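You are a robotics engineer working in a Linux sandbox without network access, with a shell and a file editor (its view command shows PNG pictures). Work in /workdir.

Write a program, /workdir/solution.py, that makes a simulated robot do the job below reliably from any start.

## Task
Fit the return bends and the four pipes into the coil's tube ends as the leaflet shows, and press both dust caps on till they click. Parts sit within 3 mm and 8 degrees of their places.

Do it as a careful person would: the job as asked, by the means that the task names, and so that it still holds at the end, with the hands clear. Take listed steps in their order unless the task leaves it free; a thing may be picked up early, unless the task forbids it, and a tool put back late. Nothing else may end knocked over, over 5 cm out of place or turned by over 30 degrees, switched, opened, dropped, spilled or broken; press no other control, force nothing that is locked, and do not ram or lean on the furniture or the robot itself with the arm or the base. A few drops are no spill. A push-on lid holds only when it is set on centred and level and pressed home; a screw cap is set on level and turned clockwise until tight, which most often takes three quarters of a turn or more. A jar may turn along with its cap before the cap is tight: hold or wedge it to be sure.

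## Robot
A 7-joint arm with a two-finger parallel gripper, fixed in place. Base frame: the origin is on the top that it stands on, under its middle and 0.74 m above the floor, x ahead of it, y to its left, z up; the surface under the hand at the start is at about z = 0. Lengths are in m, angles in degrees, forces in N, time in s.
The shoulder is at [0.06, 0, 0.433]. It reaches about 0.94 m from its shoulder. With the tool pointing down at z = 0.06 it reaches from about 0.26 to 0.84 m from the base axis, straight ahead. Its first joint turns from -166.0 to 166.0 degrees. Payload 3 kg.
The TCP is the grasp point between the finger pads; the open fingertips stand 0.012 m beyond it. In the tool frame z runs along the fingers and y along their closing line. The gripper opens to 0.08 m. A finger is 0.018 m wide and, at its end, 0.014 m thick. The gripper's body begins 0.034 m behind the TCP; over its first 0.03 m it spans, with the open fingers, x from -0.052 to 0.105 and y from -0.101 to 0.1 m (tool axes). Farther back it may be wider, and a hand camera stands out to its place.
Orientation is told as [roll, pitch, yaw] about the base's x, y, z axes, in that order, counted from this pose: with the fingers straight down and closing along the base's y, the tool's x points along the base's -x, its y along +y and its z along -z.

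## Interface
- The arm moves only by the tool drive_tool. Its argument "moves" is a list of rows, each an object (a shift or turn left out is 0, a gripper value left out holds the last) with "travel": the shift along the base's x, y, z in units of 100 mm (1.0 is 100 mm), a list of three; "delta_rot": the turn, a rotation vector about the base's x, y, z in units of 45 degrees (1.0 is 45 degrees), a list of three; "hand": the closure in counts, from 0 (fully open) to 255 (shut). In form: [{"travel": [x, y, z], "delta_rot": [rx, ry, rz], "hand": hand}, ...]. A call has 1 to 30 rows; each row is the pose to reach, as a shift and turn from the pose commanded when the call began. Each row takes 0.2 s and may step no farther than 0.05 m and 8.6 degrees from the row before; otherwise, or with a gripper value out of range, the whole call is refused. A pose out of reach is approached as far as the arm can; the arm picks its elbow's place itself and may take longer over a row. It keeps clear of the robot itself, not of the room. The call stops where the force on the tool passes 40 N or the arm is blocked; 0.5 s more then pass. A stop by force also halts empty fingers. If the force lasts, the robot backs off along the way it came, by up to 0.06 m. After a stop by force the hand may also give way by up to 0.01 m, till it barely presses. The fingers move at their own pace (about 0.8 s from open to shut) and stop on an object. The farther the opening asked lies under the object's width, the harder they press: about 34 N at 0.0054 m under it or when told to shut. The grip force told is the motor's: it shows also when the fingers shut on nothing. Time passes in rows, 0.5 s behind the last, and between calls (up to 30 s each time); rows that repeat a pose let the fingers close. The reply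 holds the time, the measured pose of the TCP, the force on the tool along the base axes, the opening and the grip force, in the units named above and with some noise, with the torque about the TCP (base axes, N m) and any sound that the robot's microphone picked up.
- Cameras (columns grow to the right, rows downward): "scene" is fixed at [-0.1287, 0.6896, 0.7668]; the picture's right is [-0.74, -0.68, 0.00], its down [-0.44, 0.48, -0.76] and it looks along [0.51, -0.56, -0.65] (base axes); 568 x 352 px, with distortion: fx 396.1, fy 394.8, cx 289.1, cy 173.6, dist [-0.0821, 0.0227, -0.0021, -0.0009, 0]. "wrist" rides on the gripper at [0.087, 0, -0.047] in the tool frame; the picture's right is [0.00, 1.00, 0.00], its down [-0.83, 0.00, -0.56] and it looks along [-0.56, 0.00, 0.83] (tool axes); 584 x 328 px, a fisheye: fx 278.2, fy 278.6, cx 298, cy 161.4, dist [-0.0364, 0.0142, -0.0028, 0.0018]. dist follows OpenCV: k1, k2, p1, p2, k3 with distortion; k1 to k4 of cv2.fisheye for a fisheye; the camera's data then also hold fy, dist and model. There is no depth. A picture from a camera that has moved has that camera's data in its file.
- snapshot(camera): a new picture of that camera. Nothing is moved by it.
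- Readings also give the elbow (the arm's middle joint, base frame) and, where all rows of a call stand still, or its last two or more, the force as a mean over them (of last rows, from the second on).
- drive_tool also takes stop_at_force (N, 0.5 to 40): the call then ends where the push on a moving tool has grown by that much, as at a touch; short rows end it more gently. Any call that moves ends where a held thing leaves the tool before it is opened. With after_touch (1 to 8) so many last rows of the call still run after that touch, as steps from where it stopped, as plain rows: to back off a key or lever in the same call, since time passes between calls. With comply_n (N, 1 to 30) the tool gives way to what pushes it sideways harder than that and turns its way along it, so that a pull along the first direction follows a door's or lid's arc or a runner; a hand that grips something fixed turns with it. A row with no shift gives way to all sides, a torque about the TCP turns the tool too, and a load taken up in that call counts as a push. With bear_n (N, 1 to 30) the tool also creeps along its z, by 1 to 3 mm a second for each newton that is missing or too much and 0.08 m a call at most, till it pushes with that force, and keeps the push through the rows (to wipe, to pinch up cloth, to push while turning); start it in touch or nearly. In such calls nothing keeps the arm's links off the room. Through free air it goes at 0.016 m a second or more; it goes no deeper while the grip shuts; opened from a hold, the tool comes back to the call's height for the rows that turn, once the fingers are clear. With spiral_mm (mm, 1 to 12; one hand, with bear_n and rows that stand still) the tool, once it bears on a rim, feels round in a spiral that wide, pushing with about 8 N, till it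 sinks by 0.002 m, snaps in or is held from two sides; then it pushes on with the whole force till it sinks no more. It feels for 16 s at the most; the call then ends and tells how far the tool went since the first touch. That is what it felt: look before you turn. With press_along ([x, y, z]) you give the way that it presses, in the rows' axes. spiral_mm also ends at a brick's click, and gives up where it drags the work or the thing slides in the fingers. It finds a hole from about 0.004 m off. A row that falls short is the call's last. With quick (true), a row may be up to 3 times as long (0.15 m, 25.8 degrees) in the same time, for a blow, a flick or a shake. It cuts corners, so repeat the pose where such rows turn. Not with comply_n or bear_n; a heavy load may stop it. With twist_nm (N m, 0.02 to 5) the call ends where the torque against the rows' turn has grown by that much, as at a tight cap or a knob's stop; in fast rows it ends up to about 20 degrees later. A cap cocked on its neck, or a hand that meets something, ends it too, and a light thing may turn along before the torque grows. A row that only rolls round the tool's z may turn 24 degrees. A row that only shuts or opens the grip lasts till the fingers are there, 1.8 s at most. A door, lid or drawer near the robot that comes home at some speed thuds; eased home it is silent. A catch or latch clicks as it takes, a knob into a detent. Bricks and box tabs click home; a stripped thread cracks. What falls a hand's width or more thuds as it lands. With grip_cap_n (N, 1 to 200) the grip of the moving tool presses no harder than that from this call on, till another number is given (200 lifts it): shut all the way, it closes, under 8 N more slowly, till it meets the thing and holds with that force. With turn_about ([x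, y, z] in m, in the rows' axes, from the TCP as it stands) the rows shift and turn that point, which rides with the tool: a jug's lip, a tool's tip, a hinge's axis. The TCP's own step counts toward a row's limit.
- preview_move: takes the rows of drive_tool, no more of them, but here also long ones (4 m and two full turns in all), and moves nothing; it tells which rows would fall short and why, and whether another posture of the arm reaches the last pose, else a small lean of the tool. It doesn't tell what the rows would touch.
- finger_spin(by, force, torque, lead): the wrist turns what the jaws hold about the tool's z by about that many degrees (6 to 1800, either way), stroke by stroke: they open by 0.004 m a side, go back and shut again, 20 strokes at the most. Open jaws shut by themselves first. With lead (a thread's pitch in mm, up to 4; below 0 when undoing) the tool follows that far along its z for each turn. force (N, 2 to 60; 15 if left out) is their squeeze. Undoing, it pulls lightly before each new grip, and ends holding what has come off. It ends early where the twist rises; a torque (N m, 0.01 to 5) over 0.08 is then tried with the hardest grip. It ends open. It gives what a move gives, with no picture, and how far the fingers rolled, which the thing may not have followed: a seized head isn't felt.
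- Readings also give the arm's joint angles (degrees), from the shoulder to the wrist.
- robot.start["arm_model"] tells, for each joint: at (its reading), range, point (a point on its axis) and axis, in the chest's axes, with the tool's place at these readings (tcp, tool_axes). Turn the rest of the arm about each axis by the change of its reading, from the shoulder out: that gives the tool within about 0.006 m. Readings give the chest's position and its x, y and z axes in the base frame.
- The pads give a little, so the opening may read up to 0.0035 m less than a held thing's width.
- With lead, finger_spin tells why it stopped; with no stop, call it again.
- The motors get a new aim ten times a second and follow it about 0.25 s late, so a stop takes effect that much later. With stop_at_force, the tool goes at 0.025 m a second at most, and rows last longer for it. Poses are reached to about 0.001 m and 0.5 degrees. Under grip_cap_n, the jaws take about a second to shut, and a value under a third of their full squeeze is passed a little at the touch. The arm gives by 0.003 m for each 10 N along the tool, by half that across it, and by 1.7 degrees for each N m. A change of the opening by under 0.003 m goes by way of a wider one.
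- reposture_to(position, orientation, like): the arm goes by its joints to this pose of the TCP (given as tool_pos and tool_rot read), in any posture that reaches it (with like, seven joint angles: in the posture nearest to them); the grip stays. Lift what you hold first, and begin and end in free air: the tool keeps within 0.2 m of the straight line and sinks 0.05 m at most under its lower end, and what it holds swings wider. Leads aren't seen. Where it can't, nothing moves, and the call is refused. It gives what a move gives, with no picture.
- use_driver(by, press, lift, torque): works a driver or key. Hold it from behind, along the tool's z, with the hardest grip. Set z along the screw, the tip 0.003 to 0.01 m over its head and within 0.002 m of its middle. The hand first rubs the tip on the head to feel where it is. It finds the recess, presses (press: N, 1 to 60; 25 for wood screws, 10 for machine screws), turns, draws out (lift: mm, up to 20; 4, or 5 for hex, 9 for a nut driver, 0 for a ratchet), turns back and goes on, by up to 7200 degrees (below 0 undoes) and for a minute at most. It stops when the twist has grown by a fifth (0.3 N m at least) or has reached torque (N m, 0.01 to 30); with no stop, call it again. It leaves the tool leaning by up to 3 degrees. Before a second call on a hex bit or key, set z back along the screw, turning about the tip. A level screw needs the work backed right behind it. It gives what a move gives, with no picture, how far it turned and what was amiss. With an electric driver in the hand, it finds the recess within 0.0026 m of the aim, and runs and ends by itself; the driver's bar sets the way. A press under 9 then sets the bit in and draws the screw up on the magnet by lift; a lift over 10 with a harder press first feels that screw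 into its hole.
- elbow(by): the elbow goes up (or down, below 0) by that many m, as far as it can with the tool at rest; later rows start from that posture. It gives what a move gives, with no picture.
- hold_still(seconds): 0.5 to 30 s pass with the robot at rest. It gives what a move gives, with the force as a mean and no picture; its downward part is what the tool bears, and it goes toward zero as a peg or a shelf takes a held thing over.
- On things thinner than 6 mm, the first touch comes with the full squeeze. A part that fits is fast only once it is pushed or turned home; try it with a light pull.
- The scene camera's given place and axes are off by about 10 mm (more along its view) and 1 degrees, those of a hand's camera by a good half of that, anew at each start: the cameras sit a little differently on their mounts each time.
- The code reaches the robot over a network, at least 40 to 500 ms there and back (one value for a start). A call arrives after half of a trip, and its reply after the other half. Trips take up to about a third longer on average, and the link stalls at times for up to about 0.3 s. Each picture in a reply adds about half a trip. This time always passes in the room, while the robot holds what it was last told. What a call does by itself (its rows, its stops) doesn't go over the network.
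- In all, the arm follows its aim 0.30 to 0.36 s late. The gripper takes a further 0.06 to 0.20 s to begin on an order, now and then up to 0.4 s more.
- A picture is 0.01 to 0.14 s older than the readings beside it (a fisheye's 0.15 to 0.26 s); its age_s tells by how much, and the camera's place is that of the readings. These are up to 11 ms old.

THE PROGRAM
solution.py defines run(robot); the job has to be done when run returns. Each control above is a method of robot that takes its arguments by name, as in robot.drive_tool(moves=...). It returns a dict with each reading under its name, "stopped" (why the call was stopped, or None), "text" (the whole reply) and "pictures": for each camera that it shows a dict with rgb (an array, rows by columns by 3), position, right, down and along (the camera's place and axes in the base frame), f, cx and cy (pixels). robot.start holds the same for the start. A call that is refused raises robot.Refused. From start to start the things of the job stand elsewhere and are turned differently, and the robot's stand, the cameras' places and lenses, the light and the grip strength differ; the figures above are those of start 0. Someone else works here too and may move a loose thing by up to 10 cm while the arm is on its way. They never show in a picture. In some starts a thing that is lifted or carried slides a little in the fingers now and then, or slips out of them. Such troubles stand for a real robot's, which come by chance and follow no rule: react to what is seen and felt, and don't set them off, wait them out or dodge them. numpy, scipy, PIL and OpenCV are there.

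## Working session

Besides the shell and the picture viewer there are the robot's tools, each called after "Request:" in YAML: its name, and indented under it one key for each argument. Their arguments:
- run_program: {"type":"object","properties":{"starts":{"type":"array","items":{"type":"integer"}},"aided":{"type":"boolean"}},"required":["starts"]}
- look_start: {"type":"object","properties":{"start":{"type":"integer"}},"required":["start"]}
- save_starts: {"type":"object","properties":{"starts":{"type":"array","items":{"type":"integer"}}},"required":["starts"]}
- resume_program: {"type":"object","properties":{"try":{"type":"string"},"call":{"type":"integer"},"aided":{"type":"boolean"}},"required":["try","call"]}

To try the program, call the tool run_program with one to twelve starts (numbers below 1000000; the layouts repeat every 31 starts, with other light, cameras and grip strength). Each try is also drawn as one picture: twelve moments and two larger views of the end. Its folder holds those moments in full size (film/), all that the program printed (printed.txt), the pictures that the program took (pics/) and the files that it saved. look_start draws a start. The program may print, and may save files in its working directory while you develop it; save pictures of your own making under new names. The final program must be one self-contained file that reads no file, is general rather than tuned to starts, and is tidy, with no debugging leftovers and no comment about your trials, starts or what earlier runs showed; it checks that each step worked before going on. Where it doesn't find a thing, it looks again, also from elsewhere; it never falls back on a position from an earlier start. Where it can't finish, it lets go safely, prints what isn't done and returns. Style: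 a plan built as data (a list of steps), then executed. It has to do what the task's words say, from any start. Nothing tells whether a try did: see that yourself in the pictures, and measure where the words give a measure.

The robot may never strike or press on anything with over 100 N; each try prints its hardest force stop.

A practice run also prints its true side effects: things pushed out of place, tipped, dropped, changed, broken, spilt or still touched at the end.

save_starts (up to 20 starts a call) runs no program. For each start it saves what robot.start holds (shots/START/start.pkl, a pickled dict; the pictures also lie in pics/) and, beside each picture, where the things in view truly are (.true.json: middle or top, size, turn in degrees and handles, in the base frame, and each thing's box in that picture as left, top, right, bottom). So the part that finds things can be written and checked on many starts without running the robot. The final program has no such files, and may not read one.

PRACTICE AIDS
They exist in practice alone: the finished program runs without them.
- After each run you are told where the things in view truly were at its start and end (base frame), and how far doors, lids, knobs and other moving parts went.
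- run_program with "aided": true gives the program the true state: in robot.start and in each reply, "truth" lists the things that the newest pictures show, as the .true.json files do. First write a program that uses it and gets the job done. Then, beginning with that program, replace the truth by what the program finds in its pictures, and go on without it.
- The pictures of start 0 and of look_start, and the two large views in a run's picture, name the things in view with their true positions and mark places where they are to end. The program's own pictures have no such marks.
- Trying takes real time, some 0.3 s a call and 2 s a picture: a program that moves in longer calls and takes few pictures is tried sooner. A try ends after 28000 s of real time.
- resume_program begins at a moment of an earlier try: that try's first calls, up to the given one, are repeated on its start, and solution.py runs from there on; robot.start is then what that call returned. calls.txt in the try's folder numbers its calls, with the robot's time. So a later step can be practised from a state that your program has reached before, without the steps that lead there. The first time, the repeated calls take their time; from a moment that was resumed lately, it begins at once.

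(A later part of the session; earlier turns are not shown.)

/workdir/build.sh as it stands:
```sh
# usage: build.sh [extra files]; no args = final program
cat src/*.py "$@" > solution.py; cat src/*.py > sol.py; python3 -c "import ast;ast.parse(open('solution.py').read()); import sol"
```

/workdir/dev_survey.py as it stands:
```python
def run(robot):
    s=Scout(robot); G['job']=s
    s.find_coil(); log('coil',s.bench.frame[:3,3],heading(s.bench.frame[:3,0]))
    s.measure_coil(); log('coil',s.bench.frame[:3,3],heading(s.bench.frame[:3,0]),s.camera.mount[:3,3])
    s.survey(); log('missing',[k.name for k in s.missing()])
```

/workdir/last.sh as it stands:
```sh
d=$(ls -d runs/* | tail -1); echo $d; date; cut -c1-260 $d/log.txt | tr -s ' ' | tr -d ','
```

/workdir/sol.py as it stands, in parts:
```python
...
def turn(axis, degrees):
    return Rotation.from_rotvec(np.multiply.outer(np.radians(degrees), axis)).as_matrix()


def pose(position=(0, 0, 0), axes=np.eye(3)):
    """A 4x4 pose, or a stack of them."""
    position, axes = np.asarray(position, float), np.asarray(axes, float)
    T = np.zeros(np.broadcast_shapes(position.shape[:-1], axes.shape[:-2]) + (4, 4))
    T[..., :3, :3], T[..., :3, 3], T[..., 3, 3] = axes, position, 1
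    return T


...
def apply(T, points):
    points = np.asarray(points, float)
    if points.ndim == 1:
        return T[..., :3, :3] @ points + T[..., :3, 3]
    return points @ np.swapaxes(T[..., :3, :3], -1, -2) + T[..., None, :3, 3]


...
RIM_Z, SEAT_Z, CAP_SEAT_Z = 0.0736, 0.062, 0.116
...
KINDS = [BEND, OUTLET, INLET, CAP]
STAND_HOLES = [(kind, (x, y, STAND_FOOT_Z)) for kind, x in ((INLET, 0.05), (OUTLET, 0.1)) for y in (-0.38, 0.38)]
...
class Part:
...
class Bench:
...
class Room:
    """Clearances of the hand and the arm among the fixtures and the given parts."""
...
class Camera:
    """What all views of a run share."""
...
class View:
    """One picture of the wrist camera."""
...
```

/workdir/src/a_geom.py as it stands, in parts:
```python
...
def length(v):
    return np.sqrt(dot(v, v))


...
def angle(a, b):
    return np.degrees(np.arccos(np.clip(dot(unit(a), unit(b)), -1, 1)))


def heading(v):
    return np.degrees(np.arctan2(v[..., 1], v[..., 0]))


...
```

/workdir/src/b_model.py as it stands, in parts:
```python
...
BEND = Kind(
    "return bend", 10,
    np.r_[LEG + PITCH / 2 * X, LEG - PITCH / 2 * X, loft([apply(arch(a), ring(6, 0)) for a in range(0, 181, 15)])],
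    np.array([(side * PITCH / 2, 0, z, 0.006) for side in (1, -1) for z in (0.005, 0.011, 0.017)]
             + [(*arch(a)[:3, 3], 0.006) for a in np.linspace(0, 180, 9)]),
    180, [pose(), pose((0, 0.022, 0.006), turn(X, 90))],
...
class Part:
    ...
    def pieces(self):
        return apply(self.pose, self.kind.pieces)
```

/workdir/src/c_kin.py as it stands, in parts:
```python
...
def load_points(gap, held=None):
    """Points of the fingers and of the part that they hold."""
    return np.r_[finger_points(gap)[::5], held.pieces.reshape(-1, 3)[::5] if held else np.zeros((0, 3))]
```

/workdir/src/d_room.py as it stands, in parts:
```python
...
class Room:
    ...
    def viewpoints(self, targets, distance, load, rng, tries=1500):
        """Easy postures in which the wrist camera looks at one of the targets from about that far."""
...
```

```bash
cd /workdir && cat src/e_vision.py
```

```text
# ---------------------------------------------------------------- seeing

WARM = 0.075  # copper, brass and yellow are warmer than this; all else on the bench is not
ROBOT_BOXES = [((-0.2, -0.14, 0.065), (0.152, 0.212, 0.1)), ((-0.1, -0.1, 0), (0.135, 0.1, 0.5))]


def sample(image, uv):
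    flat = np.float32(uv).reshape(-1, 2)
    rows = np.zeros((len(flat) // 256 + 1, 256, 2), np.float32)
    rows.reshape(-1, 2)[:len(flat)] = flat
    return cv2.remap(image, rows, None, cv2.INTER_LINEAR).ravel()[:len(flat)].reshape(uv.shape[:-1])


def disc(radius):
    return cv2.getStructuringElement(cv2.MORPH_ELLIPSE, (2 * radius + 1,) * 2)


def behind(eye, points, boxes):
    """Which points lie in or behind one of the boxes."""
    rays = points.reshape(-1, 3) - eye
    hidden = np.zeros(len(rays), bool)
    slowness = 1 / (rays.T + 1e-12)
    span = rays.min(0, initial=0), rays.max(0, initial=0)
    for low, high in np.array(boxes) - eye:
        if (high > span[0]).all() and (low < span[1]).all():
            a, b = low[:, None] * slowness, high[:, None] * slowness
            hidden |= np.minimum(a, b).max(0, initial=0) < np.maximum(a, b).min(0, initial=1)
    return hidden.reshape(points.shape[:-1])


@dataclass(eq=False)
class Camera:
    """What all views of a run share."""
    mount: np.ndarray = field(default_factory=CAMERA_MOUNT.copy)
    greens: list = field(default_factory=list)  # the bench top's colour in each picture
    bench: Bench = None

    def balanced(self, rgb):
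        """The picture without its colour cast, judged by the green bench top."""
        pixels = np.float32(rgb[::4, ::4].reshape(-1, 3))
        green = pixels[(pixels[:, 1] > 1.15 * pixels[:, 0] + 8) & (pixels[:, 1] > pixels[:, 2])]
        if len(green) > len(pixels) / 8:
            self.greens.append(np.median(green / green[:, 1:2], 0))
        return rgb * np.float32((0.7, 1, 0.86) / np.median(self.greens, 0) if self.greens else (1, 1, 1))


class View:
    """One picture of the wrist camera."""

    def __init__(self, camera, picture, tool, gap):
        self.camera, self.tool, self.gap = camera, tool, gap
        self.focal, self.centre = np.array([picture["f"], picture["fy"]]), np.array([picture["cx"], picture["cy"]])
        self.distortion = np.r_[picture["dist"][::-1], 1]
        red, green, blue = cv2.split(cv2.GaussianBlur(camera.balanced(np.asarray(picture["rgb"])), (0, 0), 0.6))
        total = red + green + blue + 30
        self.glow = red - 0.25 * green - 0.75 * blue
        self.warmth = self.glow / total
        self.warm = cv2.morphologyEx(np.uint8(self.warmth > WARM), cv2.MORPH_CLOSE, disc(2))
        self.yellow = np.uint8((green - blue > 0.2 * total) & (green > 0.7 * red))
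        self.green = np.uint8((green - red > 0.055 * total) & (green > blue))
        self.lit = cv2.circle(np.zeros_like(self.warm), tuple(map(int, self.centre)), int(1.02 * picture["f"]), 1, -1)
        self.lit = cv2.erode(self.lit, disc(3), borderValue=0)

    @property
    def eye(self):
        return apply(self.tool, self.camera.mount[:3, 3])

    def pixels(self, local):
        """Where points given in the camera's frame appear."""
        aside = np.hypot(local[..., 0], local[..., 1]) + 1e-12
        off_axis = np.minimum(np.arctan2(aside, local[..., 2]), 1.5)
        scale = off_axis * np.polyval(self.distortion, off_axis ** 2) / aside
        return local[..., :2] * scale[..., None] * self.focal + self.centre

    def project(self, points):
        return self.pixels(apply(inv(self.tool @ self.camera.mount), points))

    def sees(self, points, tool=None):
        """Which points show in this picture, or would with the tool in another pose."""
        tool = self.tool if tool is None else tool
        lens = tool @ self.camera.mount
        seen = sample(self.lit, self.pixels(apply(inv(lens), points))) > 0
        screens = [(tool, hand_boxes(self.gap)), (pose(), ROBOT_BOXES)]
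        for frame, boxes in screens + ([(self.camera.bench.frame, FIXTURES)] if self.camera.bench else []):
            seen[seen] = ~behind(apply(inv(frame), lens[:3, 3]), apply(inv(frame), points[seen]), boxes)
        return seen

    def paint(self, *stacks):
        """A mask of stacks of convex pieces."""
        mask = np.zeros_like(self.warm)
        for pieces in stacks:
            for uv in self.project(pieces):
                if length(uv - self.centre).min() < 1.1 * self.focal[0]:
                    cv2.fillConvexPoly(mask, cv2.convexHull(np.int32(uv * 16)), 1, shift=4)
        return mask

    def known(self, parts):
        """A mask of the coil's own warm pieces and of the given parts."""
        fixed = [(TUBE_END + TUBES[:, None, None]).reshape(-1, 48, 3), np.array([corners(*box) for box in BRACKETS])]
        return self.paint(*[apply(self.camera.bench.frame, pieces) for pieces in fixed], *[p.pieces for p in parts])

    def strange(self, parts):
        """A mask of what is warm and none of the known things."""
        return self.warm & (1 - cv2.dilate(self.known(parts), disc(3)))

    def outline(self, pieces):
        """Points on the silhouette of a stack of convex pieces, and its outward normals there."""
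        points, normals, hulls = [], [], []
        for piece, uv in zip(pieces, self.project(pieces)):
            a = cv2.convexHull(np.float32(uv), returnPoints=False)[:, 0]
            b = np.roll(a, -1)
            sides = uv[b] - uv[a]
            outward, marks = unit(sides[:, ::-1] * (1, -1)), np.r_[0, np.cumsum(length(sides))]
            share, side = np.modf(np.interp(np.arange(0, marks[-1], 2.0), marks, np.arange(len(marks))))
            side = side.astype(int) % len(a)
            points.append(piece[a[side]] + share[:, None] * (piece[b[side]] - piece[a[side]]))
            normals.append(outward[side])
            hulls.append((outward, dot(outward, uv[a])))
        points, normals = np.concatenate(points), np.concatenate(normals)
        beside = self.project(points) + 0.15 * normals
        outer = np.all([(beside @ outward.T - offsets).max(1) > 0 for outward, offsets in hulls], 0)
        return points[outer], normals[outer]

    def edges(self, pieces, clutter, reach):
        """Matches the silhouette with the edges of warm areas, up to reach pixels away.

        Gives the matched points, their edge pixels and normals, and how many points should have shown."""
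        points, normals = self.outline(pieces)
        uv = self.project(points)
        shows = self.sees(points) & (sample(clutter, uv + 3.5 * normals) == 0)
        points, normals, uv = points[shows], normals[shows], uv[shows]
        steps = np.arange(-reach - 2.5, reach + 2.6, 0.5)
        lines = uv[:, None] + steps[:, None] * normals[:, None]
        glow, warm = sample(self.glow, lines), sample(self.warmth, lines) > WARM
        fall = glow[:, 3:-7] + glow[:, 4:-6] - glow[:, 6:-4] - glow[:, 7:-3]
        leaves = warm[:, :-10] & ~warm[:, 10:]
        rows, peak = np.arange(len(uv)), np.clip(np.argmax(fall * leaves, 1), 1, fall.shape[1] - 2)
        before, at, after = fall[rows, peak - 1], fall[rows, peak], fall[rows, peak + 1]
        found = leaves[rows, peak] & (at >= np.maximum(np.maximum(before, after), 12))
        offset = steps[peak + 5] + 0.25 * (before - after) / np.minimum(before - 2 * at + after, -1e-6)
        return points[found], (uv + offset[:, None] * normals)[found], normals[found], len(points)


def spot_coil(view):
    """How well the pattern of the 24 tube ends shows in a view (1 at best), and the bench frame that it gives."""
    cell, count = 0.004, 300
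    corner = view.eye[:2] - cell * count / 2
    plane = grid(*[c + cell * np.arange(count) for c in corner], [RIM_Z - 0.007])
    seen = view.sees(plane) & (angle(view.eye - plane, Z) < 55)
    flat = np.float32((2.0 * sample(view.warm, view.project(plane)) - 1) * seen).reshape(count, count)
    flat = cv2.GaussianBlur(flat, (0, 0), 0.6)
    gaps = np.array([tube(row, column) for row in (FRONT, BACK) for column in [-1, 12, *np.arange(-0.5, 12)]])
    marks = np.r_[TUBES, gaps]
    weights = np.r_[np.full(len(TUBES), 0.5 / len(TUBES)), np.full(len(gaps), -0.5 / len(gaps))]
    padded, best = np.pad(flat, 60), (0, None)
    for yaw in np.arange(0, 180, 1.0):
        offsets = 60 + np.rint(marks @ turn(Z, yaw).T / cell).astype(int)
        score = sum(float(w) * padded[i:i + count, j:j + count] for w, (i, j, _) in zip(weights, offsets))
        if score.max() > best[0]:
            middle = np.r_[corner + cell * np.array(np.unravel_index(score.argmax(), score.shape)), 0]
            facing = dot(turn(Z, yaw) @ X, middle - SHOULDER) > 0
            best = (score.max(), pose(middle, turn(Z, yaw if facing else yaw + 180)))
    return best


def calibrate(camera, views, reaches):
    """Fits the camera's mount and the bench frame to the tube ends. Gives the worst tube's share of matched outline."""
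    def bench_frame(x):
        return pose(x[:3], turn(Z, np.degrees(x[3])))

    def misses(x):
        tubes, mount = bench_frame(x), nudged(CAMERA_MOUNT, x[4:])
        return [dot(view.pixels(apply(inv(view.tool @ mount) @ tubes, m[:, :3])) - m[:, 3:5], m[:, 5:7])
                for view, m in zip(views, matches)]

    frame, offset = camera.bench.frame, inv(CAMERA_MOUNT) @ camera.mount
    x = np.r_[frame[:3, 3], np.radians(heading(frame[:3, 0])), offset[:3, 3], np.radians(rotvec(pose(), offset))]
    for reach in reaches:
        ends = apply(camera.bench.frame, TUBE_END + TUBES[:, None, None])
        matches, expected = [], np.zeros(len(TUBES))
        for view in views:
            clutter, rows = view.known([]), [np.zeros((0, 8))]
            for k in np.flatnonzero(view.sees(ends[:, -1, -1]) & (angle(view.eye - ends[:, -1, -1], Z) < 55)):
                points, uv, normals, count = view.edges(ends[k], clutter, reach)
                rows.append(np.c_[camera.bench.local(points), uv, normals, np.full(len(uv), k)])
                expected[k] += count
            matches.append(np.concatenate(rows))
        x = least_squares(lambda x: np.concatenate([*misses(x), x[2:3] / 0.002, x[4:7] / 0.005, x[7:] / 0.01]), x,
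                          loss="soft_l1", f_scale=reach / 8, x_scale=0.001, max_nfev=15).x
        camera.bench.frame, camera.mount = bench_frame(x), nudged(CAMERA_MOUNT, x[4:])
    close = np.concatenate(matches)[np.abs(np.concatenate(misses(x))) < 1.2, 7].astype(int)
    return (np.bincount(close, minlength=len(TUBES)) / (expected + 5)).min()


def map_bench(bench, views):
    """Finds the cards' feet and the bench top's extent from where the green top shows."""
    cell = 4
    x, y = [MAP_CORNER[k] + np.arange(0, MAP_SIZE[k], cell) / 1000 for k in (0, 1)]
    plane = apply(bench.frame, grid(x, y, [0]))
    green = np.any([sample(view.green & view.lit, view.project(plane)) for view in views], 0).reshape(len(x), len(y))
    covered = cv2.morphologyEx(np.uint8(~green), cv2.MORPH_OPEN, np.ones((12, 12), np.uint8)) > 0
    cards = (covered & (x[:, None] > 0.155)) | (x[:, None] > WALL_X)
    bench.card_foot = np.repeat(ndimage.minimum_filter1d(x[cards.argmax(0)], 3), cell) - cell / 1000
    bench.bare = plane[ndimage.distance_transform_edt(~covered).ravel() * cell > 50]


def refine(part, views, others, give, frame=None, reaches=(5, 3, 2)):
    """Fits a part's pose to its outline. Gives the pose and the share of the outline that matches (None: hidden).

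    give tells how far the pose may be off along (m) and about (degrees) the axes of frame."""
    frame = pose(part.middle) if frame is None else frame
    give, change = np.r_[give[:3], np.radians(give[3:])], np.zeros(6)
    shape = apply(inv(frame), part.pieces)
    clutter = [view.known(others) for view in views]

    def misses(x):
        return np.concatenate([dot(view.project(apply(nudged(frame, x * give), points)) - uv, normals)
                               for view, (points, uv, normals) in zip(views, matches)])

    for reach in reaches:
        at, matches, expected = nudged(frame, change * give), [], 0
        for view, mask in zip(views, clutter):
            points, uv, normals, count = view.edges(apply(at, shape), mask | view.paint(apply(at, shape)), reach)
            matches.append((apply(inv(at), points), uv, normals))
            expected += count
        if expected < 15:
            return part.pose, None
        for _ in range(4):
            miss = misses(change)
            rates = np.array([misses(change + 0.001 * step) - miss for step in np.eye(6)]) * 1000
            weighted = rates / (1 + (miss * 3 / reach) ** 2)
            change = change - np.linalg.solve(weighted @ rates.T + 2 * np.eye(6), weighted @ miss + 2 * change)
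    return nudged(frame, change * give) @ inv(frame) @ part.pose, np.sum(np.abs(misses(change)) < 1.3) / expected


def clouds(views, parts, voxels):
    """Clusters of the voxels that look warm from all sides and belong to none of the known things."""
    masks = [view.strange(parts) for view in views]
    voxels = voxels[sum(sample(mask, view.project(voxels)) for view, mask in zip(views, masks)) >= 2]
    votes, vetoes, rays = 0, 0, 0
    for view, mask in zip(views, masks):
        uv, seen = view.project(voxels), view.sees(voxels) & (length(voxels - view.eye) < 0.65)
        vote = seen & (sample(mask, uv) > 0)
        votes, rays = votes + vote, rays + unit(voxels - view.eye) * vote[:, None]
        vetoes = vetoes + (seen & (sample(cv2.dilate(view.warm, disc(1)), uv) == 0))
    voxels = voxels[(votes >= 2 + 3 * vetoes) & (length(rays) < 0.985 * votes)]
    if not len(voxels):
        return []
    cells = np.rint((voxels - voxels.min(0)) / 0.005).astype(int)
    filled = np.zeros(cells.max(0) + 1, bool)
    filled[tuple(cells.T)] = True
    labels = ndimage.label(filled, np.ones((3, 3, 3)))[0][tuple(cells.T)]
    found = [voxels[labels == label] for label in np.flatnonzero(np.bincount(labels) >= 20)]
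    return sorted(found, key=len, reverse=True)


def best_views(views, points, count=5):
    """The nearest views of the points, from different sides."""
    middle = points.mean(0)
    rays = np.array([view.eye - middle for view in views])
    merit = np.array([view.sees(points).mean() ** 2 for view in views]) / length(rays) * (length(rays) < 0.65)
    chosen = []
    while len(chosen) < count and merit.max() > 0.1:
        chosen.append(merit.argmax())
        merit = merit * np.clip(angle(rays, rays[chosen[-1]]) / 30, 0, 1)
    return [views[k] for k in chosen]


def rough_poses(kind, seeds, cloud, views, others):
    """Of the seed poses, those that come to cover the cloud's pixels best while staying inside the warm areas."""
    radii, evidence = kind.balls[:, 3], []
    for view in views:
        uv = view.project(cloud)
        uv = uv[sample(view.strange(others), uv) > 0]
        depth = cv2.distanceTransform(view.warm, cv2.DIST_L2, 5) - cv2.distanceTransform(1 - view.warm, cv2.DIST_L2, 5)
        evidence.append((view, uv[::len(uv) // 30 + 1], depth, length(cloud.mean(0) - view.eye) / view.focal[0]))

    def misses(poses):
        balls, rows = apply(poses, kind.balls[:, :3] - kind.middle), []
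        for view, pixels, depth, metres in evidence:
            uv = view.project(balls)
            rows.append((radii - sample(depth, uv) * metres) * view.sees(balls))
            rows.append((length(uv[..., None, :, :] - pixels[:, None]) * metres - radii).min(-1))
        rows.append(2 * (0.8 * radii - balls[..., 2]))
        return np.log1p(np.maximum(np.concatenate(rows, -1), 0) / 0.004)

    poses = seeds @ pose(kind.middle)
    poses = poses[np.argsort(length(misses(poses)))[:len(seeds) // 50 + 4]]
    steps = np.diag([0.0005] * 3 + [0.025] * 3)
    for _ in range(10):
        miss = misses(poses)
        rates = misses(nudged(poses[:, None], steps)) - miss[:, None]
        change = np.linalg.solve(rates @ rates.swapaxes(1, 2) + 0.03 * np.eye(6), -rates @ miss[..., None])
        poses = nudged(poses, change[..., 0] @ steps)
    chosen = []
    for T in poses[np.argsort(length(misses(poses)))] @ pose(-kind.middle):
        if all(angle(T[:3, 2], other[:3, 2]) > 25 for other in chosen):
            chosen.append(T)
    return chosen[:2]


def tidied(kind, T, bench):
    """The pose, set exactly into a stable pose on the bench where it nearly is in one; and whether it was."""
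    if kind is not BEND:
        across = np.cross(Z, T[:3, 2]) if 30 < angle(T[:3, 2], Z) < 150 else np.cross(bench.frame[:3, 1], T[:3, 2])
        T = pose(T[:3, 3], np.c_[unit(across), unit(np.cross(T[:3, 2], across)), T[:3, 2]])
    elif T[2, 1] < 0:
        T = T @ pose(axes=turn(Z, 180))
    for rest in kind.rests:
        stable = pose(bench.frame[2, 3] * Z, turn(Z, heading(T[:3, 0]))) @ rest
        offset = apply(T, kind.middle) - apply(stable, kind.middle)
        if apart(stable, T)[1] < (20 if kind is CAP else 6) and abs(offset[2]) < 0.0025:
            return shifted(stable, offset * (1, 1, 0)), True
    return T, False


LOOSE = np.array([0.005, 0.005, 0.005, 10, 10, 10])
RESTING = np.array([0.005, 0.005, 0.0001, 0.1, 0.1, 10])


def measured(part, views, others, give=LOOSE):
    """The part as the views show it, and the share of its outline that matches."""
    fitted, match = refine(part, views, others, give)
    fitted, resting = tidied(part.kind, fitted, views[0].camera.bench)
    if resting and give is LOOSE:
        fitted, match = refine(Part(part.kind, fitted), views, others, RESTING, reaches=(2,))
    return Part(part.kind, fitted), match or 0


def identify(cloud, views, kinds, others):
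    """The part of one of these kinds that a cloud is, or None."""
    views = best_views(views, cloud)
    if len(views) < 2:
        return None
    yellow = np.mean([sample(view.yellow, view.project(cloud)).mean() for view in views]) > 0.4
    kinds, best = [kind for kind in kinds if (kind is CAP) == yellow], (None, 0.55)
    for thorough in (False, True):
        for kind in kinds:
            axes = np.concatenate([turn(Z, np.arange(0, 360, 15)) @ rest[:3, :3] for rest in kind.rests[:2]])
            middles = cloud.mean(0)
            if thorough:
                axes = Rotation.random(1200, random_state=0).as_matrix()
                middles = middles + (np.resize(cloud, (1200, 3)) - middles) * np.linspace(0, 1, 1200)[:, None] ** 2
            for rough in rough_poses(kind, pose(middles, axes) @ pose(-kind.middle), cloud, views, others):
                best = max(best, measured(Part(kind, rough), views, others), key=lambda found: found[1])
                if best[1] > 0.8:
                    return best[0]
    return best[0]
```

Request:
run_program:
  starts: [0]
  aided: true

```text
start 0: the program crashed; ended at 13 s after 10 calls; force stops 0; side effects: none; picture: runs/009_start0/film.png
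truly, at the start (base frame, m): thin inlet pipe middle [0.35, 0.43, 0.044], turned -90.0 degrees; outlet pipe middle [0.4, 0.43, 0.039], turned -90.0 degrees; thin inlet pipe middle [0.35, -0.33, 0.044], turned -90.0 degrees; outlet pipe middle [0.4, -0.33, 0.039], turned -90.0 degrees; return bend middle [0.445, 0.182, 0.022], turned 167.0 degrees; return bend middle [0.248, -0.372, 0.022], turned -41.0 degrees; return bend middle [0.272, 0.425, 0.022], turned 19.0 degrees; return bend middle [0.418, -0.113, 0.022], turned 14.0 degrees; return bend middle [0.186, 0.33, 0.022], turned -67.0 degrees; return bend middle [0.34, -0.427, 0.022], turned 51.0 degrees; return bend middle [0.457, 0.044, 0.022], turned 36.0 degrees; return bend middle [0.469, -0.036, 0.022], turned -138.0 degrees; return bend middle [0.355, 0.139, 0.027], turned 21.0 degrees; return bend middle [0.404, -0.442, 0.022], turned -96.0 degrees; dust cap middle [0.41, 0.259, 0.008], turned -19.0 degrees; circuit chart middle [0.607, 0.324, 0.133], turned -92.0 degrees
truly, at the end (base frame, m): thin inlet pipe middle [0.35, 0.43, 0.044], turned -90.0 degrees; outlet pipe middle [0.4, 0.43, 0.039], turned -90.0 degrees; thin inlet pipe middle [0.35, -0.33, 0.044], turned -90.0 degrees; outlet pipe middle [0.4, -0.33, 0.039], turned -90.0 degrees; return bend middle [0.445, 0.182, 0.022], turned 167.0 degrees; return bend middle [0.248, -0.372, 0.022], turned -41.0 degrees; return bend middle [0.272, 0.425, 0.022], turned 19.0 degrees; return bend middle [0.418, -0.113, 0.022], turned 14.0 degrees; return bend middle [0.186, 0.33, 0.022], turned -67.0 degrees; return bend middle [0.34, -0.427, 0.022], turned 51.0 degrees; return bend middle [0.457, 0.044, 0.022], turned 36.0 degrees; return bend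 middle [0.469, -0.036, 0.022], turned -138.0 degrees; return bend middle [0.355, 0.139, 0.027], turned 21.0 degrees; return bend middle [0.404, -0.442, 0.022], turned -96.0 degrees; dust cap middle [0.41, 0.259, 0.008], turned -19.0 degrees; dust cap middle [0.145, -0.193, 0.008], turned 18.0 degrees
Traceback (most recent call last):
  File "solution.py", line 1171, in run
    try: _run(_Spy(robot))
         ~~~~^^^^^^^^^^^^^
  File "solution.py", line 1143, in run
    s.measure_coil(); log('coil',s.bench.frame[:3,3],heading(s.bench.frame[:3,0]),s.camera.mount[:3,3])
    ~~~~~~~~~~~~~~^^
  File "solution.py", line 1063, in measure_coil
    if calibrate(self.camera, self.views[first:], (4, 2, 2)) < 0.4:
       ~~~~~~~~~^^^^^^^^^^^^^^^^^^^^^^^^^^^^^^^^^^^^^^^^^^^^
  File "solution.py", line 750, in calibrate
    close = np.concatenate(matches)[np.abs(np.concatenate(misses(x))) < 1.2, 7].astype(int)
            ~~~~~~~~~~~~~~^^^^^^^^^
ValueError: need at least one array to concatenate
```

```bash
cd /workdir && sh last.sh; cat > dl.py <<'E'
# load a dump
import pickle,glob,sys,time,cv2,numpy as np
from sol import *
import sol
np.set_printoptions(precision=4,suppress=True,linewidth=200)
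def rundir(r):
    if r is None: return sorted(glob.glob('runs/*'))[-1]
    return glob.glob('runs/%03d_*'%int(r))[0]
def load(r=None):
    d=pickle.load(open(rundir(r)+'/dump.pkl','rb'))
    cam=Camera(d['mount']); 
    if d['bench']: cam.bench=Bench(*d['bench'])
    d['cam']=cam
    K={k.name:k for k in KINDS}
    d['P']=[Part(K[n],T) for n,T in d['parts']]
    return d
def rgb(d,i): return cv2.imdecode(d['pics'][i][0]['rgb'],1)
def view(d,i):
    p,tool,gap,tr=d['pics'][i]; p=dict(p); p['rgb']=rgb(d,i)
    v=View(d['cam'],p,tool,gap); v.rgb=p['rgb']; v.truth=tr; return v
E
cat > t1.py <<'E'
from dl import *
d=load(); b=d['cam'].bench
parts=[Part(kind, b.frame @ pose(hole)) for kind, hole in STAND_HOLES]
t=time.time(); room=Room(b,parts); print(time.time()-t)
rng=np.random.default_rng(0); tries=1500; targets=apply(b.frame,[(0,.1,RIM_Z)]); distance=.26
cameras = (turn(Z, rng.uniform(0, 360, tries)) @ turn(X, 50 * np.sqrt(rng.uniform(0, 1, tries)))
           @ turn(Z, rng.uniform(0, 360, tries)))
print(cameras[0])
E
python3 t1.py
```

```text
runs/009_start0
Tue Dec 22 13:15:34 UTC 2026
 9 c10 p3 coil [ 0.2996 0.0491 -0.0002] -0.21117449564333038
 9 c10 p3 !CRASH Traceback (most recent call last):
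 File "solution.py" line 1171 in run
 try: _run(_Spy(robot))
 ~~~~^^^^^^^^^^^^^
 File "solution.py" line 1143 in run
 s.measure_coil(); log('coil's.bench.frame[:33]heading(s.bench.frame[:30])s.camera.mount[:33])
 ~~~~~~~~~~~~~~^^
 File "solution.py" line 1063 in measure_coil
 if calibrate(self.camera self.views[first:] (4 2 2)) < 0.4:
 ~~~~~~~~~^^^^^^^^^^^^^^^^^^^^^^^^^^^^^^^^^^^^^^^^^^^^
 File "solution.py" line 750 in calibrate
 close = np.concatenate(matches)[np.abs(np.concatenate(misses(x))) < 1.2 7].astype(int)
 ~~~~~~~~~~~~~~^^^^^^^^^
ValueError: need at least one array to concatenate

 9 c10 p3 end cpu 2
0.046636343002319336
[[ 0.3054  0.9412 -0.1441]
 [-0.9381  0.3234  0.1239]
 [ 0.1632  0.0973  0.9818]]
```

```bash
cd /workdir && sed -i 's/turn(X, 50 \* np.sqrt(rng.uniform(0, 1, tries)))/turn(X, 180 - 50 * np.sqrt(rng.uniform(0, 1, tries)))/' src/d_room.py && sh build.sh dev_survey.py dev.py && cat > t1.py <<'E'
from dl import *
d=load(); b=d['cam'].bench
parts=[Part(kind, b.frame @ pose(hole)) for kind, hole in STAND_HOLES]
room=Room(b,parts)
rng=np.random.default_rng(0); targets=apply(b.frame,[(0,.1,RIM_Z)])
for dist in (.26,.17):
  t=time.time(); q=room.viewpoints(targets,dist,load_points(.08),rng); print(len(q),time.time()-t); print(q[:3])
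E
python3 t1.py
```

```text
262 0.0511164665222168
[[133.6031  25.372  -90.1857 153.0886  21.1521  53.4036 -61.0016]
 [-46.3969 -25.372   89.8143 153.0886  21.1521  53.4036 -61.0016]
 [-96.3159  31.0011 102.7437 150.5772 -17.7822  66.2347 -20.1842]]
264 0.04563093185424805
[[  62.2871   17.5497  -23.6807  143.9765    3.4494   52.7069  -83.8825]
 [ -35.7837   30.5063   57.7757  145.5751  -31.9093   54.7336  105.0183]
 [ 144.2163  -30.5063 -122.2243  145.5751  -31.9093   54.7336  105.0183]]
```

Request:
run_program:
  starts: [0]
  aided: true

```text
start 0: the program ran to its end; ended at 115 s after 63 calls; force stops 0; side effects: none; picture: runs/010_start0/film.png
truly, at the start (base frame, m): thin inlet pipe middle [0.35, 0.43, 0.044], turned -90.0 degrees; outlet pipe middle [0.4, 0.43, 0.039], turned -90.0 degrees; thin inlet pipe middle [0.35, -0.33, 0.044], turned -90.0 degrees; outlet pipe middle [0.4, -0.33, 0.039], turned -90.0 degrees; return bend middle [0.445, 0.182, 0.022], turned 167.0 degrees; return bend middle [0.248, -0.372, 0.022], turned -41.0 degrees; return bend middle [0.272, 0.425, 0.022], turned 19.0 degrees; return bend middle [0.418, -0.113, 0.022], turned 14.0 degrees; return bend middle [0.186, 0.33, 0.022], turned -67.0 degrees; return bend middle [0.34, -0.427, 0.022], turned 51.0 degrees; return bend middle [0.457, 0.044, 0.022], turned 36.0 degrees; return bend middle [0.469, -0.036, 0.022], turned -138.0 degrees; return bend middle [0.355, 0.139, 0.027], turned 21.0 degrees; return bend middle [0.404, -0.442, 0.022], turned -96.0 degrees; dust cap middle [0.41, 0.259, 0.008], turned -19.0 degrees; circuit chart middle [0.607, 0.324, 0.133], turned -92.0 degrees
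truly, at the end (base frame, m): thin inlet pipe middle [0.35, 0.43, 0.044], turned -90.0 degrees; outlet pipe middle [0.4, 0.43, 0.039], turned -90.0 degrees; thin inlet pipe middle [0.35, -0.33, 0.044], turned -90.0 degrees; outlet pipe middle [0.4, -0.33, 0.039], turned -90.0 degrees; return bend middle [0.445, 0.182, 0.022], turned 167.0 degrees; return bend middle [0.248, -0.372, 0.022], turned -41.0 degrees; return bend middle [0.272, 0.425, 0.022], turned 19.0 degrees; return bend middle [0.418, -0.113, 0.022], turned 14.0 degrees; return bend middle [0.186, 0.33, 0.022], turned -67.0 degrees; return bend middle [0.34, -0.427, 0.022], turned 51.0 degrees; return bend middle [0.457, 0.044, 0.022], turned 36.0 degrees; return bend middle [0.469, -0.036, 0.022], turned -138.0 degrees; return bend middle [0.355, 0.139, 0.027], turned 21.0 degrees; return bend middle [0.404, -0.442, 0.022], turned -96.0 degrees; dust cap middle [0.41, 0.259, 0.008], turned -19.0 degrees
```

```bash
cd /workdir && sh last.sh; python3 - <<'E'
from dl import *
d=load()
print(d['pics'][-1][3][0])
E
cat >> dl.py <<'E'
def truths(d,upto=None):
    T=[]
    for p in d['pics'][:upto]:
        for t in p[3] or []:
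            if not any(np.linalg.norm(np.subtract(t['middle'],u['middle']))<.004 for u in T): T.append(t)
    return T
E
cat lay.py
```

```text
runs/010_start0
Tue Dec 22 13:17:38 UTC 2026
 8 c10 p3 coil [ 0.2975 0.0495 -0.0002] -0.2614253266199079
 32 c29 p9 coil [0.3 0.0501 0.0006] 0.07413244989505378 [ 0.0797 0.0004 -0.0507]
 69 c63 p17 missing []
 69 c63 p17 end cpu 11
{'name': 'thin inlet pipe', 'centre': [0.35, 0.43, 0.044], 'size': [0.013, 0.013, 0.076], 'yaw': -90.0, 'tilt': 0, 'foot_top_z': [0.006, 0.082]}
import json,pickle,numpy as np,cv2
def things(i):
    T={}
    for c in('scene','wrist'):
        for t in json.load(open(f'shots/{i}/pics/000_{c}.true.json'))['things']:
            T[(t['name'],tuple(t['centre']))]=t
    return list(T.values())
def frame(T):
    a=[np.array(t['centre'][:2]) for t in T if t['name']=='thin inlet pipe']
    b=[np.array(t['centre'][:2]) for t in T if t['name']=='outlet pipe']
    o=(a[0]+a[1])/2; y=a[0]-a[1]; L=np.linalg.norm(y); y/=L; x=np.array([y[1],-y[0]])
    return o,np.array([x,y]),L,[(np.array([x,y])@(q-o)).round(3) for q in b]
if __name__=='__main__':
  im=np.full((1000,1500,3),255,np.uint8)
  P=lambda q:(int(750-q[1]*1200),int(400-q[0]*1200))
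  for i in range(31):
    T=things(i);o,R,L,b=frame(T)
    base=R@(np.array([0.06,0])-o)
    yaw=np.degrees(np.arctan2(R[0,1],R[0,0]))
    rr=sorted(np.hypot(t['centre'][0]-.06,t['centre'][1]) for t in T if t['name'] not in('circuit chart','leaflet'))
    print(i,'L',round(L,3),b[0],b[1],'base',base.round(2),'yaw',round(yaw),'r',np.round(rr[:2],2),np.round(rr[-3:],2),[(t['name'][:4],(R@(np.array(t['centre'][:2])-o)).round(3).tolist(),t['size'],round(t['yaw']-yaw)) for t in T if t['name'] in('circuit chart','leaflet')])
    cv2.circle(im,P(base),8,(0,0,0),1); cv2.line(im,P(base),P(base+R@[.05,0]),(0,0,0)); cv2.putText(im,str(i),P(base+[-.015,0]),0,.4,(0,0,0))
    for t in T:
        q=R@(np.array(t['centre'][:2])-o)
        if t['name']=='return bend':
            d=R@[np.cos(np.radians(t['yaw'])),np.sin(np.radians(t['yaw']))]*.02
            c=(0,120,0) if t['tilt']==0 else (255,0,0) if t['tilt']<30 else (0,0,255)
            cv2.line(im,P(q-d),P(q+d),c,2)
            if t['tilt']: cv2.putText(im,str(i),P(q),0,.45,c)
        elif t['name']=='dust cap': cv2.circle(im,P(q),10,(0,200,255),2)
        else: cv2.circle(im,P(q),6,(200,0,200),1)
  cv2.imwrite('pics/lay.png',im)
```

```bash
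cd /workdir && sed -i "s/t\['middle'\]/t['centre']/; s/u\['middle'\]/u['centre']/" dl.py && cat >> dl.py <<'E'
def centre(p):
    P=p.kind.pieces.reshape(-1,3); return apply(p.pose,(P.min(0)+P.max(0))/2)
def compare(parts,T,verbose=False):
    T=[t for t in T if t['name'] not in('leaflet','circuit chart')]
    out=[];used=set(); worst=0
    for t in T:
        c=[p for p in parts if p.kind.name==t['name']]
        p=min(c,key=lambda p:length(centre(p)-t['centre'])) if c else None
        e=(centre(p)-t['centre'])*1000 if p else np.full(3,999.)
        if length(e)>15: out.append(f"MISSED {t}"); continue
        used.add(id(p)); tilt=angle(p.pose[:3,2],Z)
        dy=(heading(p.pose[:3,0])-t['yaw']+90)%180-90 if p.kind is BEND else 0
        worst=max(worst,length(e))
        if verbose or length(e)>2 or abs(dy)>3 or abs(tilt-t['tilt'])>3: out.append(f"{t['name']} {t['centre']} err {e.round(1)} yaw {dy:.1f} tilt {tilt:.0f}/{t['tilt']}")
    for p in parts:
        if id(p) not in used: out.append(f"GHOST {p.kind.name} {centre(p)}")
    return len(T),worst,out
E
cat > t2.py <<'E'
from dl import *
for r in sys.argv[1:] or [None]:
    d=load(r); n,w,out=compare(d['P'],truths(d),len(sys.argv)==1); print(rundir(r),n,len(d['P']),'worst %.1f'%w,'pics',len(d['pics'])); 
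    for o in out: print('   ',o)
E
python3 t2.py; python3 -c "
import pickle;print(pickle.load(open('cal0.pkl','rb')))
from dl import *
d=load();print(d['mount'],d['bench'][1][::50])"
```

```text
runs/010_start0 17 16 worst 1.3 pics 17
    thin inlet pipe [0.35, 0.43, 0.044] err [-0.5  0.1  0.6] yaw 0.0 tilt 0/0
    outlet pipe [0.4, 0.43, 0.039] err [-0.5  0.2  1.1] yaw 0.0 tilt 0/0
    thin inlet pipe [0.35, -0.33, 0.044] err [0.5 0.1 0.6] yaw 0.0 tilt 0/0
    outlet pipe [0.4, -0.33, 0.039] err [0.5 0.2 1.1] yaw 0.0 tilt 0/0
    return bend [0.445, 0.182, 0.022] err [0.4 0.1 0.6] yaw -0.9 tilt 0/0
    return bend [0.248, -0.372, 0.022] err [-0.2 -0.   0.5] yaw 0.0 tilt 0/0
    return bend [0.272, 0.425, 0.022] err [0.3 0.1 0.6] yaw -0.4 tilt 0/0
    return bend [0.418, -0.113, 0.022] err [-0.1 -0.   0.6] yaw 0.8 tilt 0/0
    return bend [0.186, 0.33, 0.022] err [ 0.5 -0.4  0.6] yaw -0.2 tilt 0/0
    return bend [0.34, -0.427, 0.022] err [0.6 0.2 0.5] yaw 0.9 tilt 0/0
    return bend [0.457, 0.044, 0.022] err [-0.2 -0.2  0.6] yaw 0.6 tilt 0/0
    return bend [0.469, -0.036, 0.022] err [0.2 0.6 0.5] yaw -0.0 tilt 0/0
    return bend [0.355, 0.139, 0.027] err [-0.4  0.3 -0.2] yaw -0.0 tilt 13/15
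    return bend [0.404, -0.442, 0.022] err [-0.3  0.4  0.5] yaw 0.6 tilt 0/0
    dust cap [0.41, 0.259, 0.008] err [ 0.2 -0.   0.4] yaw 0.0 tilt 0/0
    dust cap [0.145, -0.193, 0.008] err [0.2 0.2 0.4] yaw 0.0 tilt 0/0
    MISSED {'name': 'end bracket', 'centre': [0.27, 0.993, 0.007], 'size': [0.024, 0.19, 0.014], 'yaw': -91.0, 'tilt': 0, 'foot_top_z': [0.0, 0.014]}
(array([[ 8.70645436e-03, -8.23607087e-01, -5.67092060e-01,
         7.96769408e-02],
       [ 9.99949261e-01,  4.29733755e-03,  9.11085750e-03,
         4.85991838e-04],
       [-5.06678080e-03, -5.67142609e-01,  8.23602713e-01,
        -5.02280643e-02],
       [ 0.00000000e+00,  0.00000000e+00,  0.00000000e+00,
         1.00000000e+00]]), array([[ 9.99996466e-01, -9.46422323e-04, -2.48424879e-03,
         2.99955833e-01],
       [ 9.47356139e-04,  9.99999481e-01,  3.74744727e-04,
         5.01135938e-02],
       [ 2.48389283e-03, -3.77096871e-04,  9.99996844e-01,
         7.35687649e-02],
       [ 0.00000000e+00,  0.00000000e+00,  0.00000000e+00,
         1.00000000e+00]]))
[[ 0.01   -0.8234 -0.5674  0.0797]
 [ 0.9999  0.0048  0.0107  0.0004]
 [-0.0061 -0.5675  0.8234 -0.0507]
 [ 0.      0.      0.      1.    ]] [0.398 0.398 0.306 0.306 0.398 0.398 0.398 0.218 0.218 0.214 0.154 0.218 0.222 0.222 0.222 0.222 0.398 0.398 0.214 0.214 0.214 0.218 0.154 0.218 0.222 0.222 0.398 0.398 0.398 0.398 0.37  0.398]
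```

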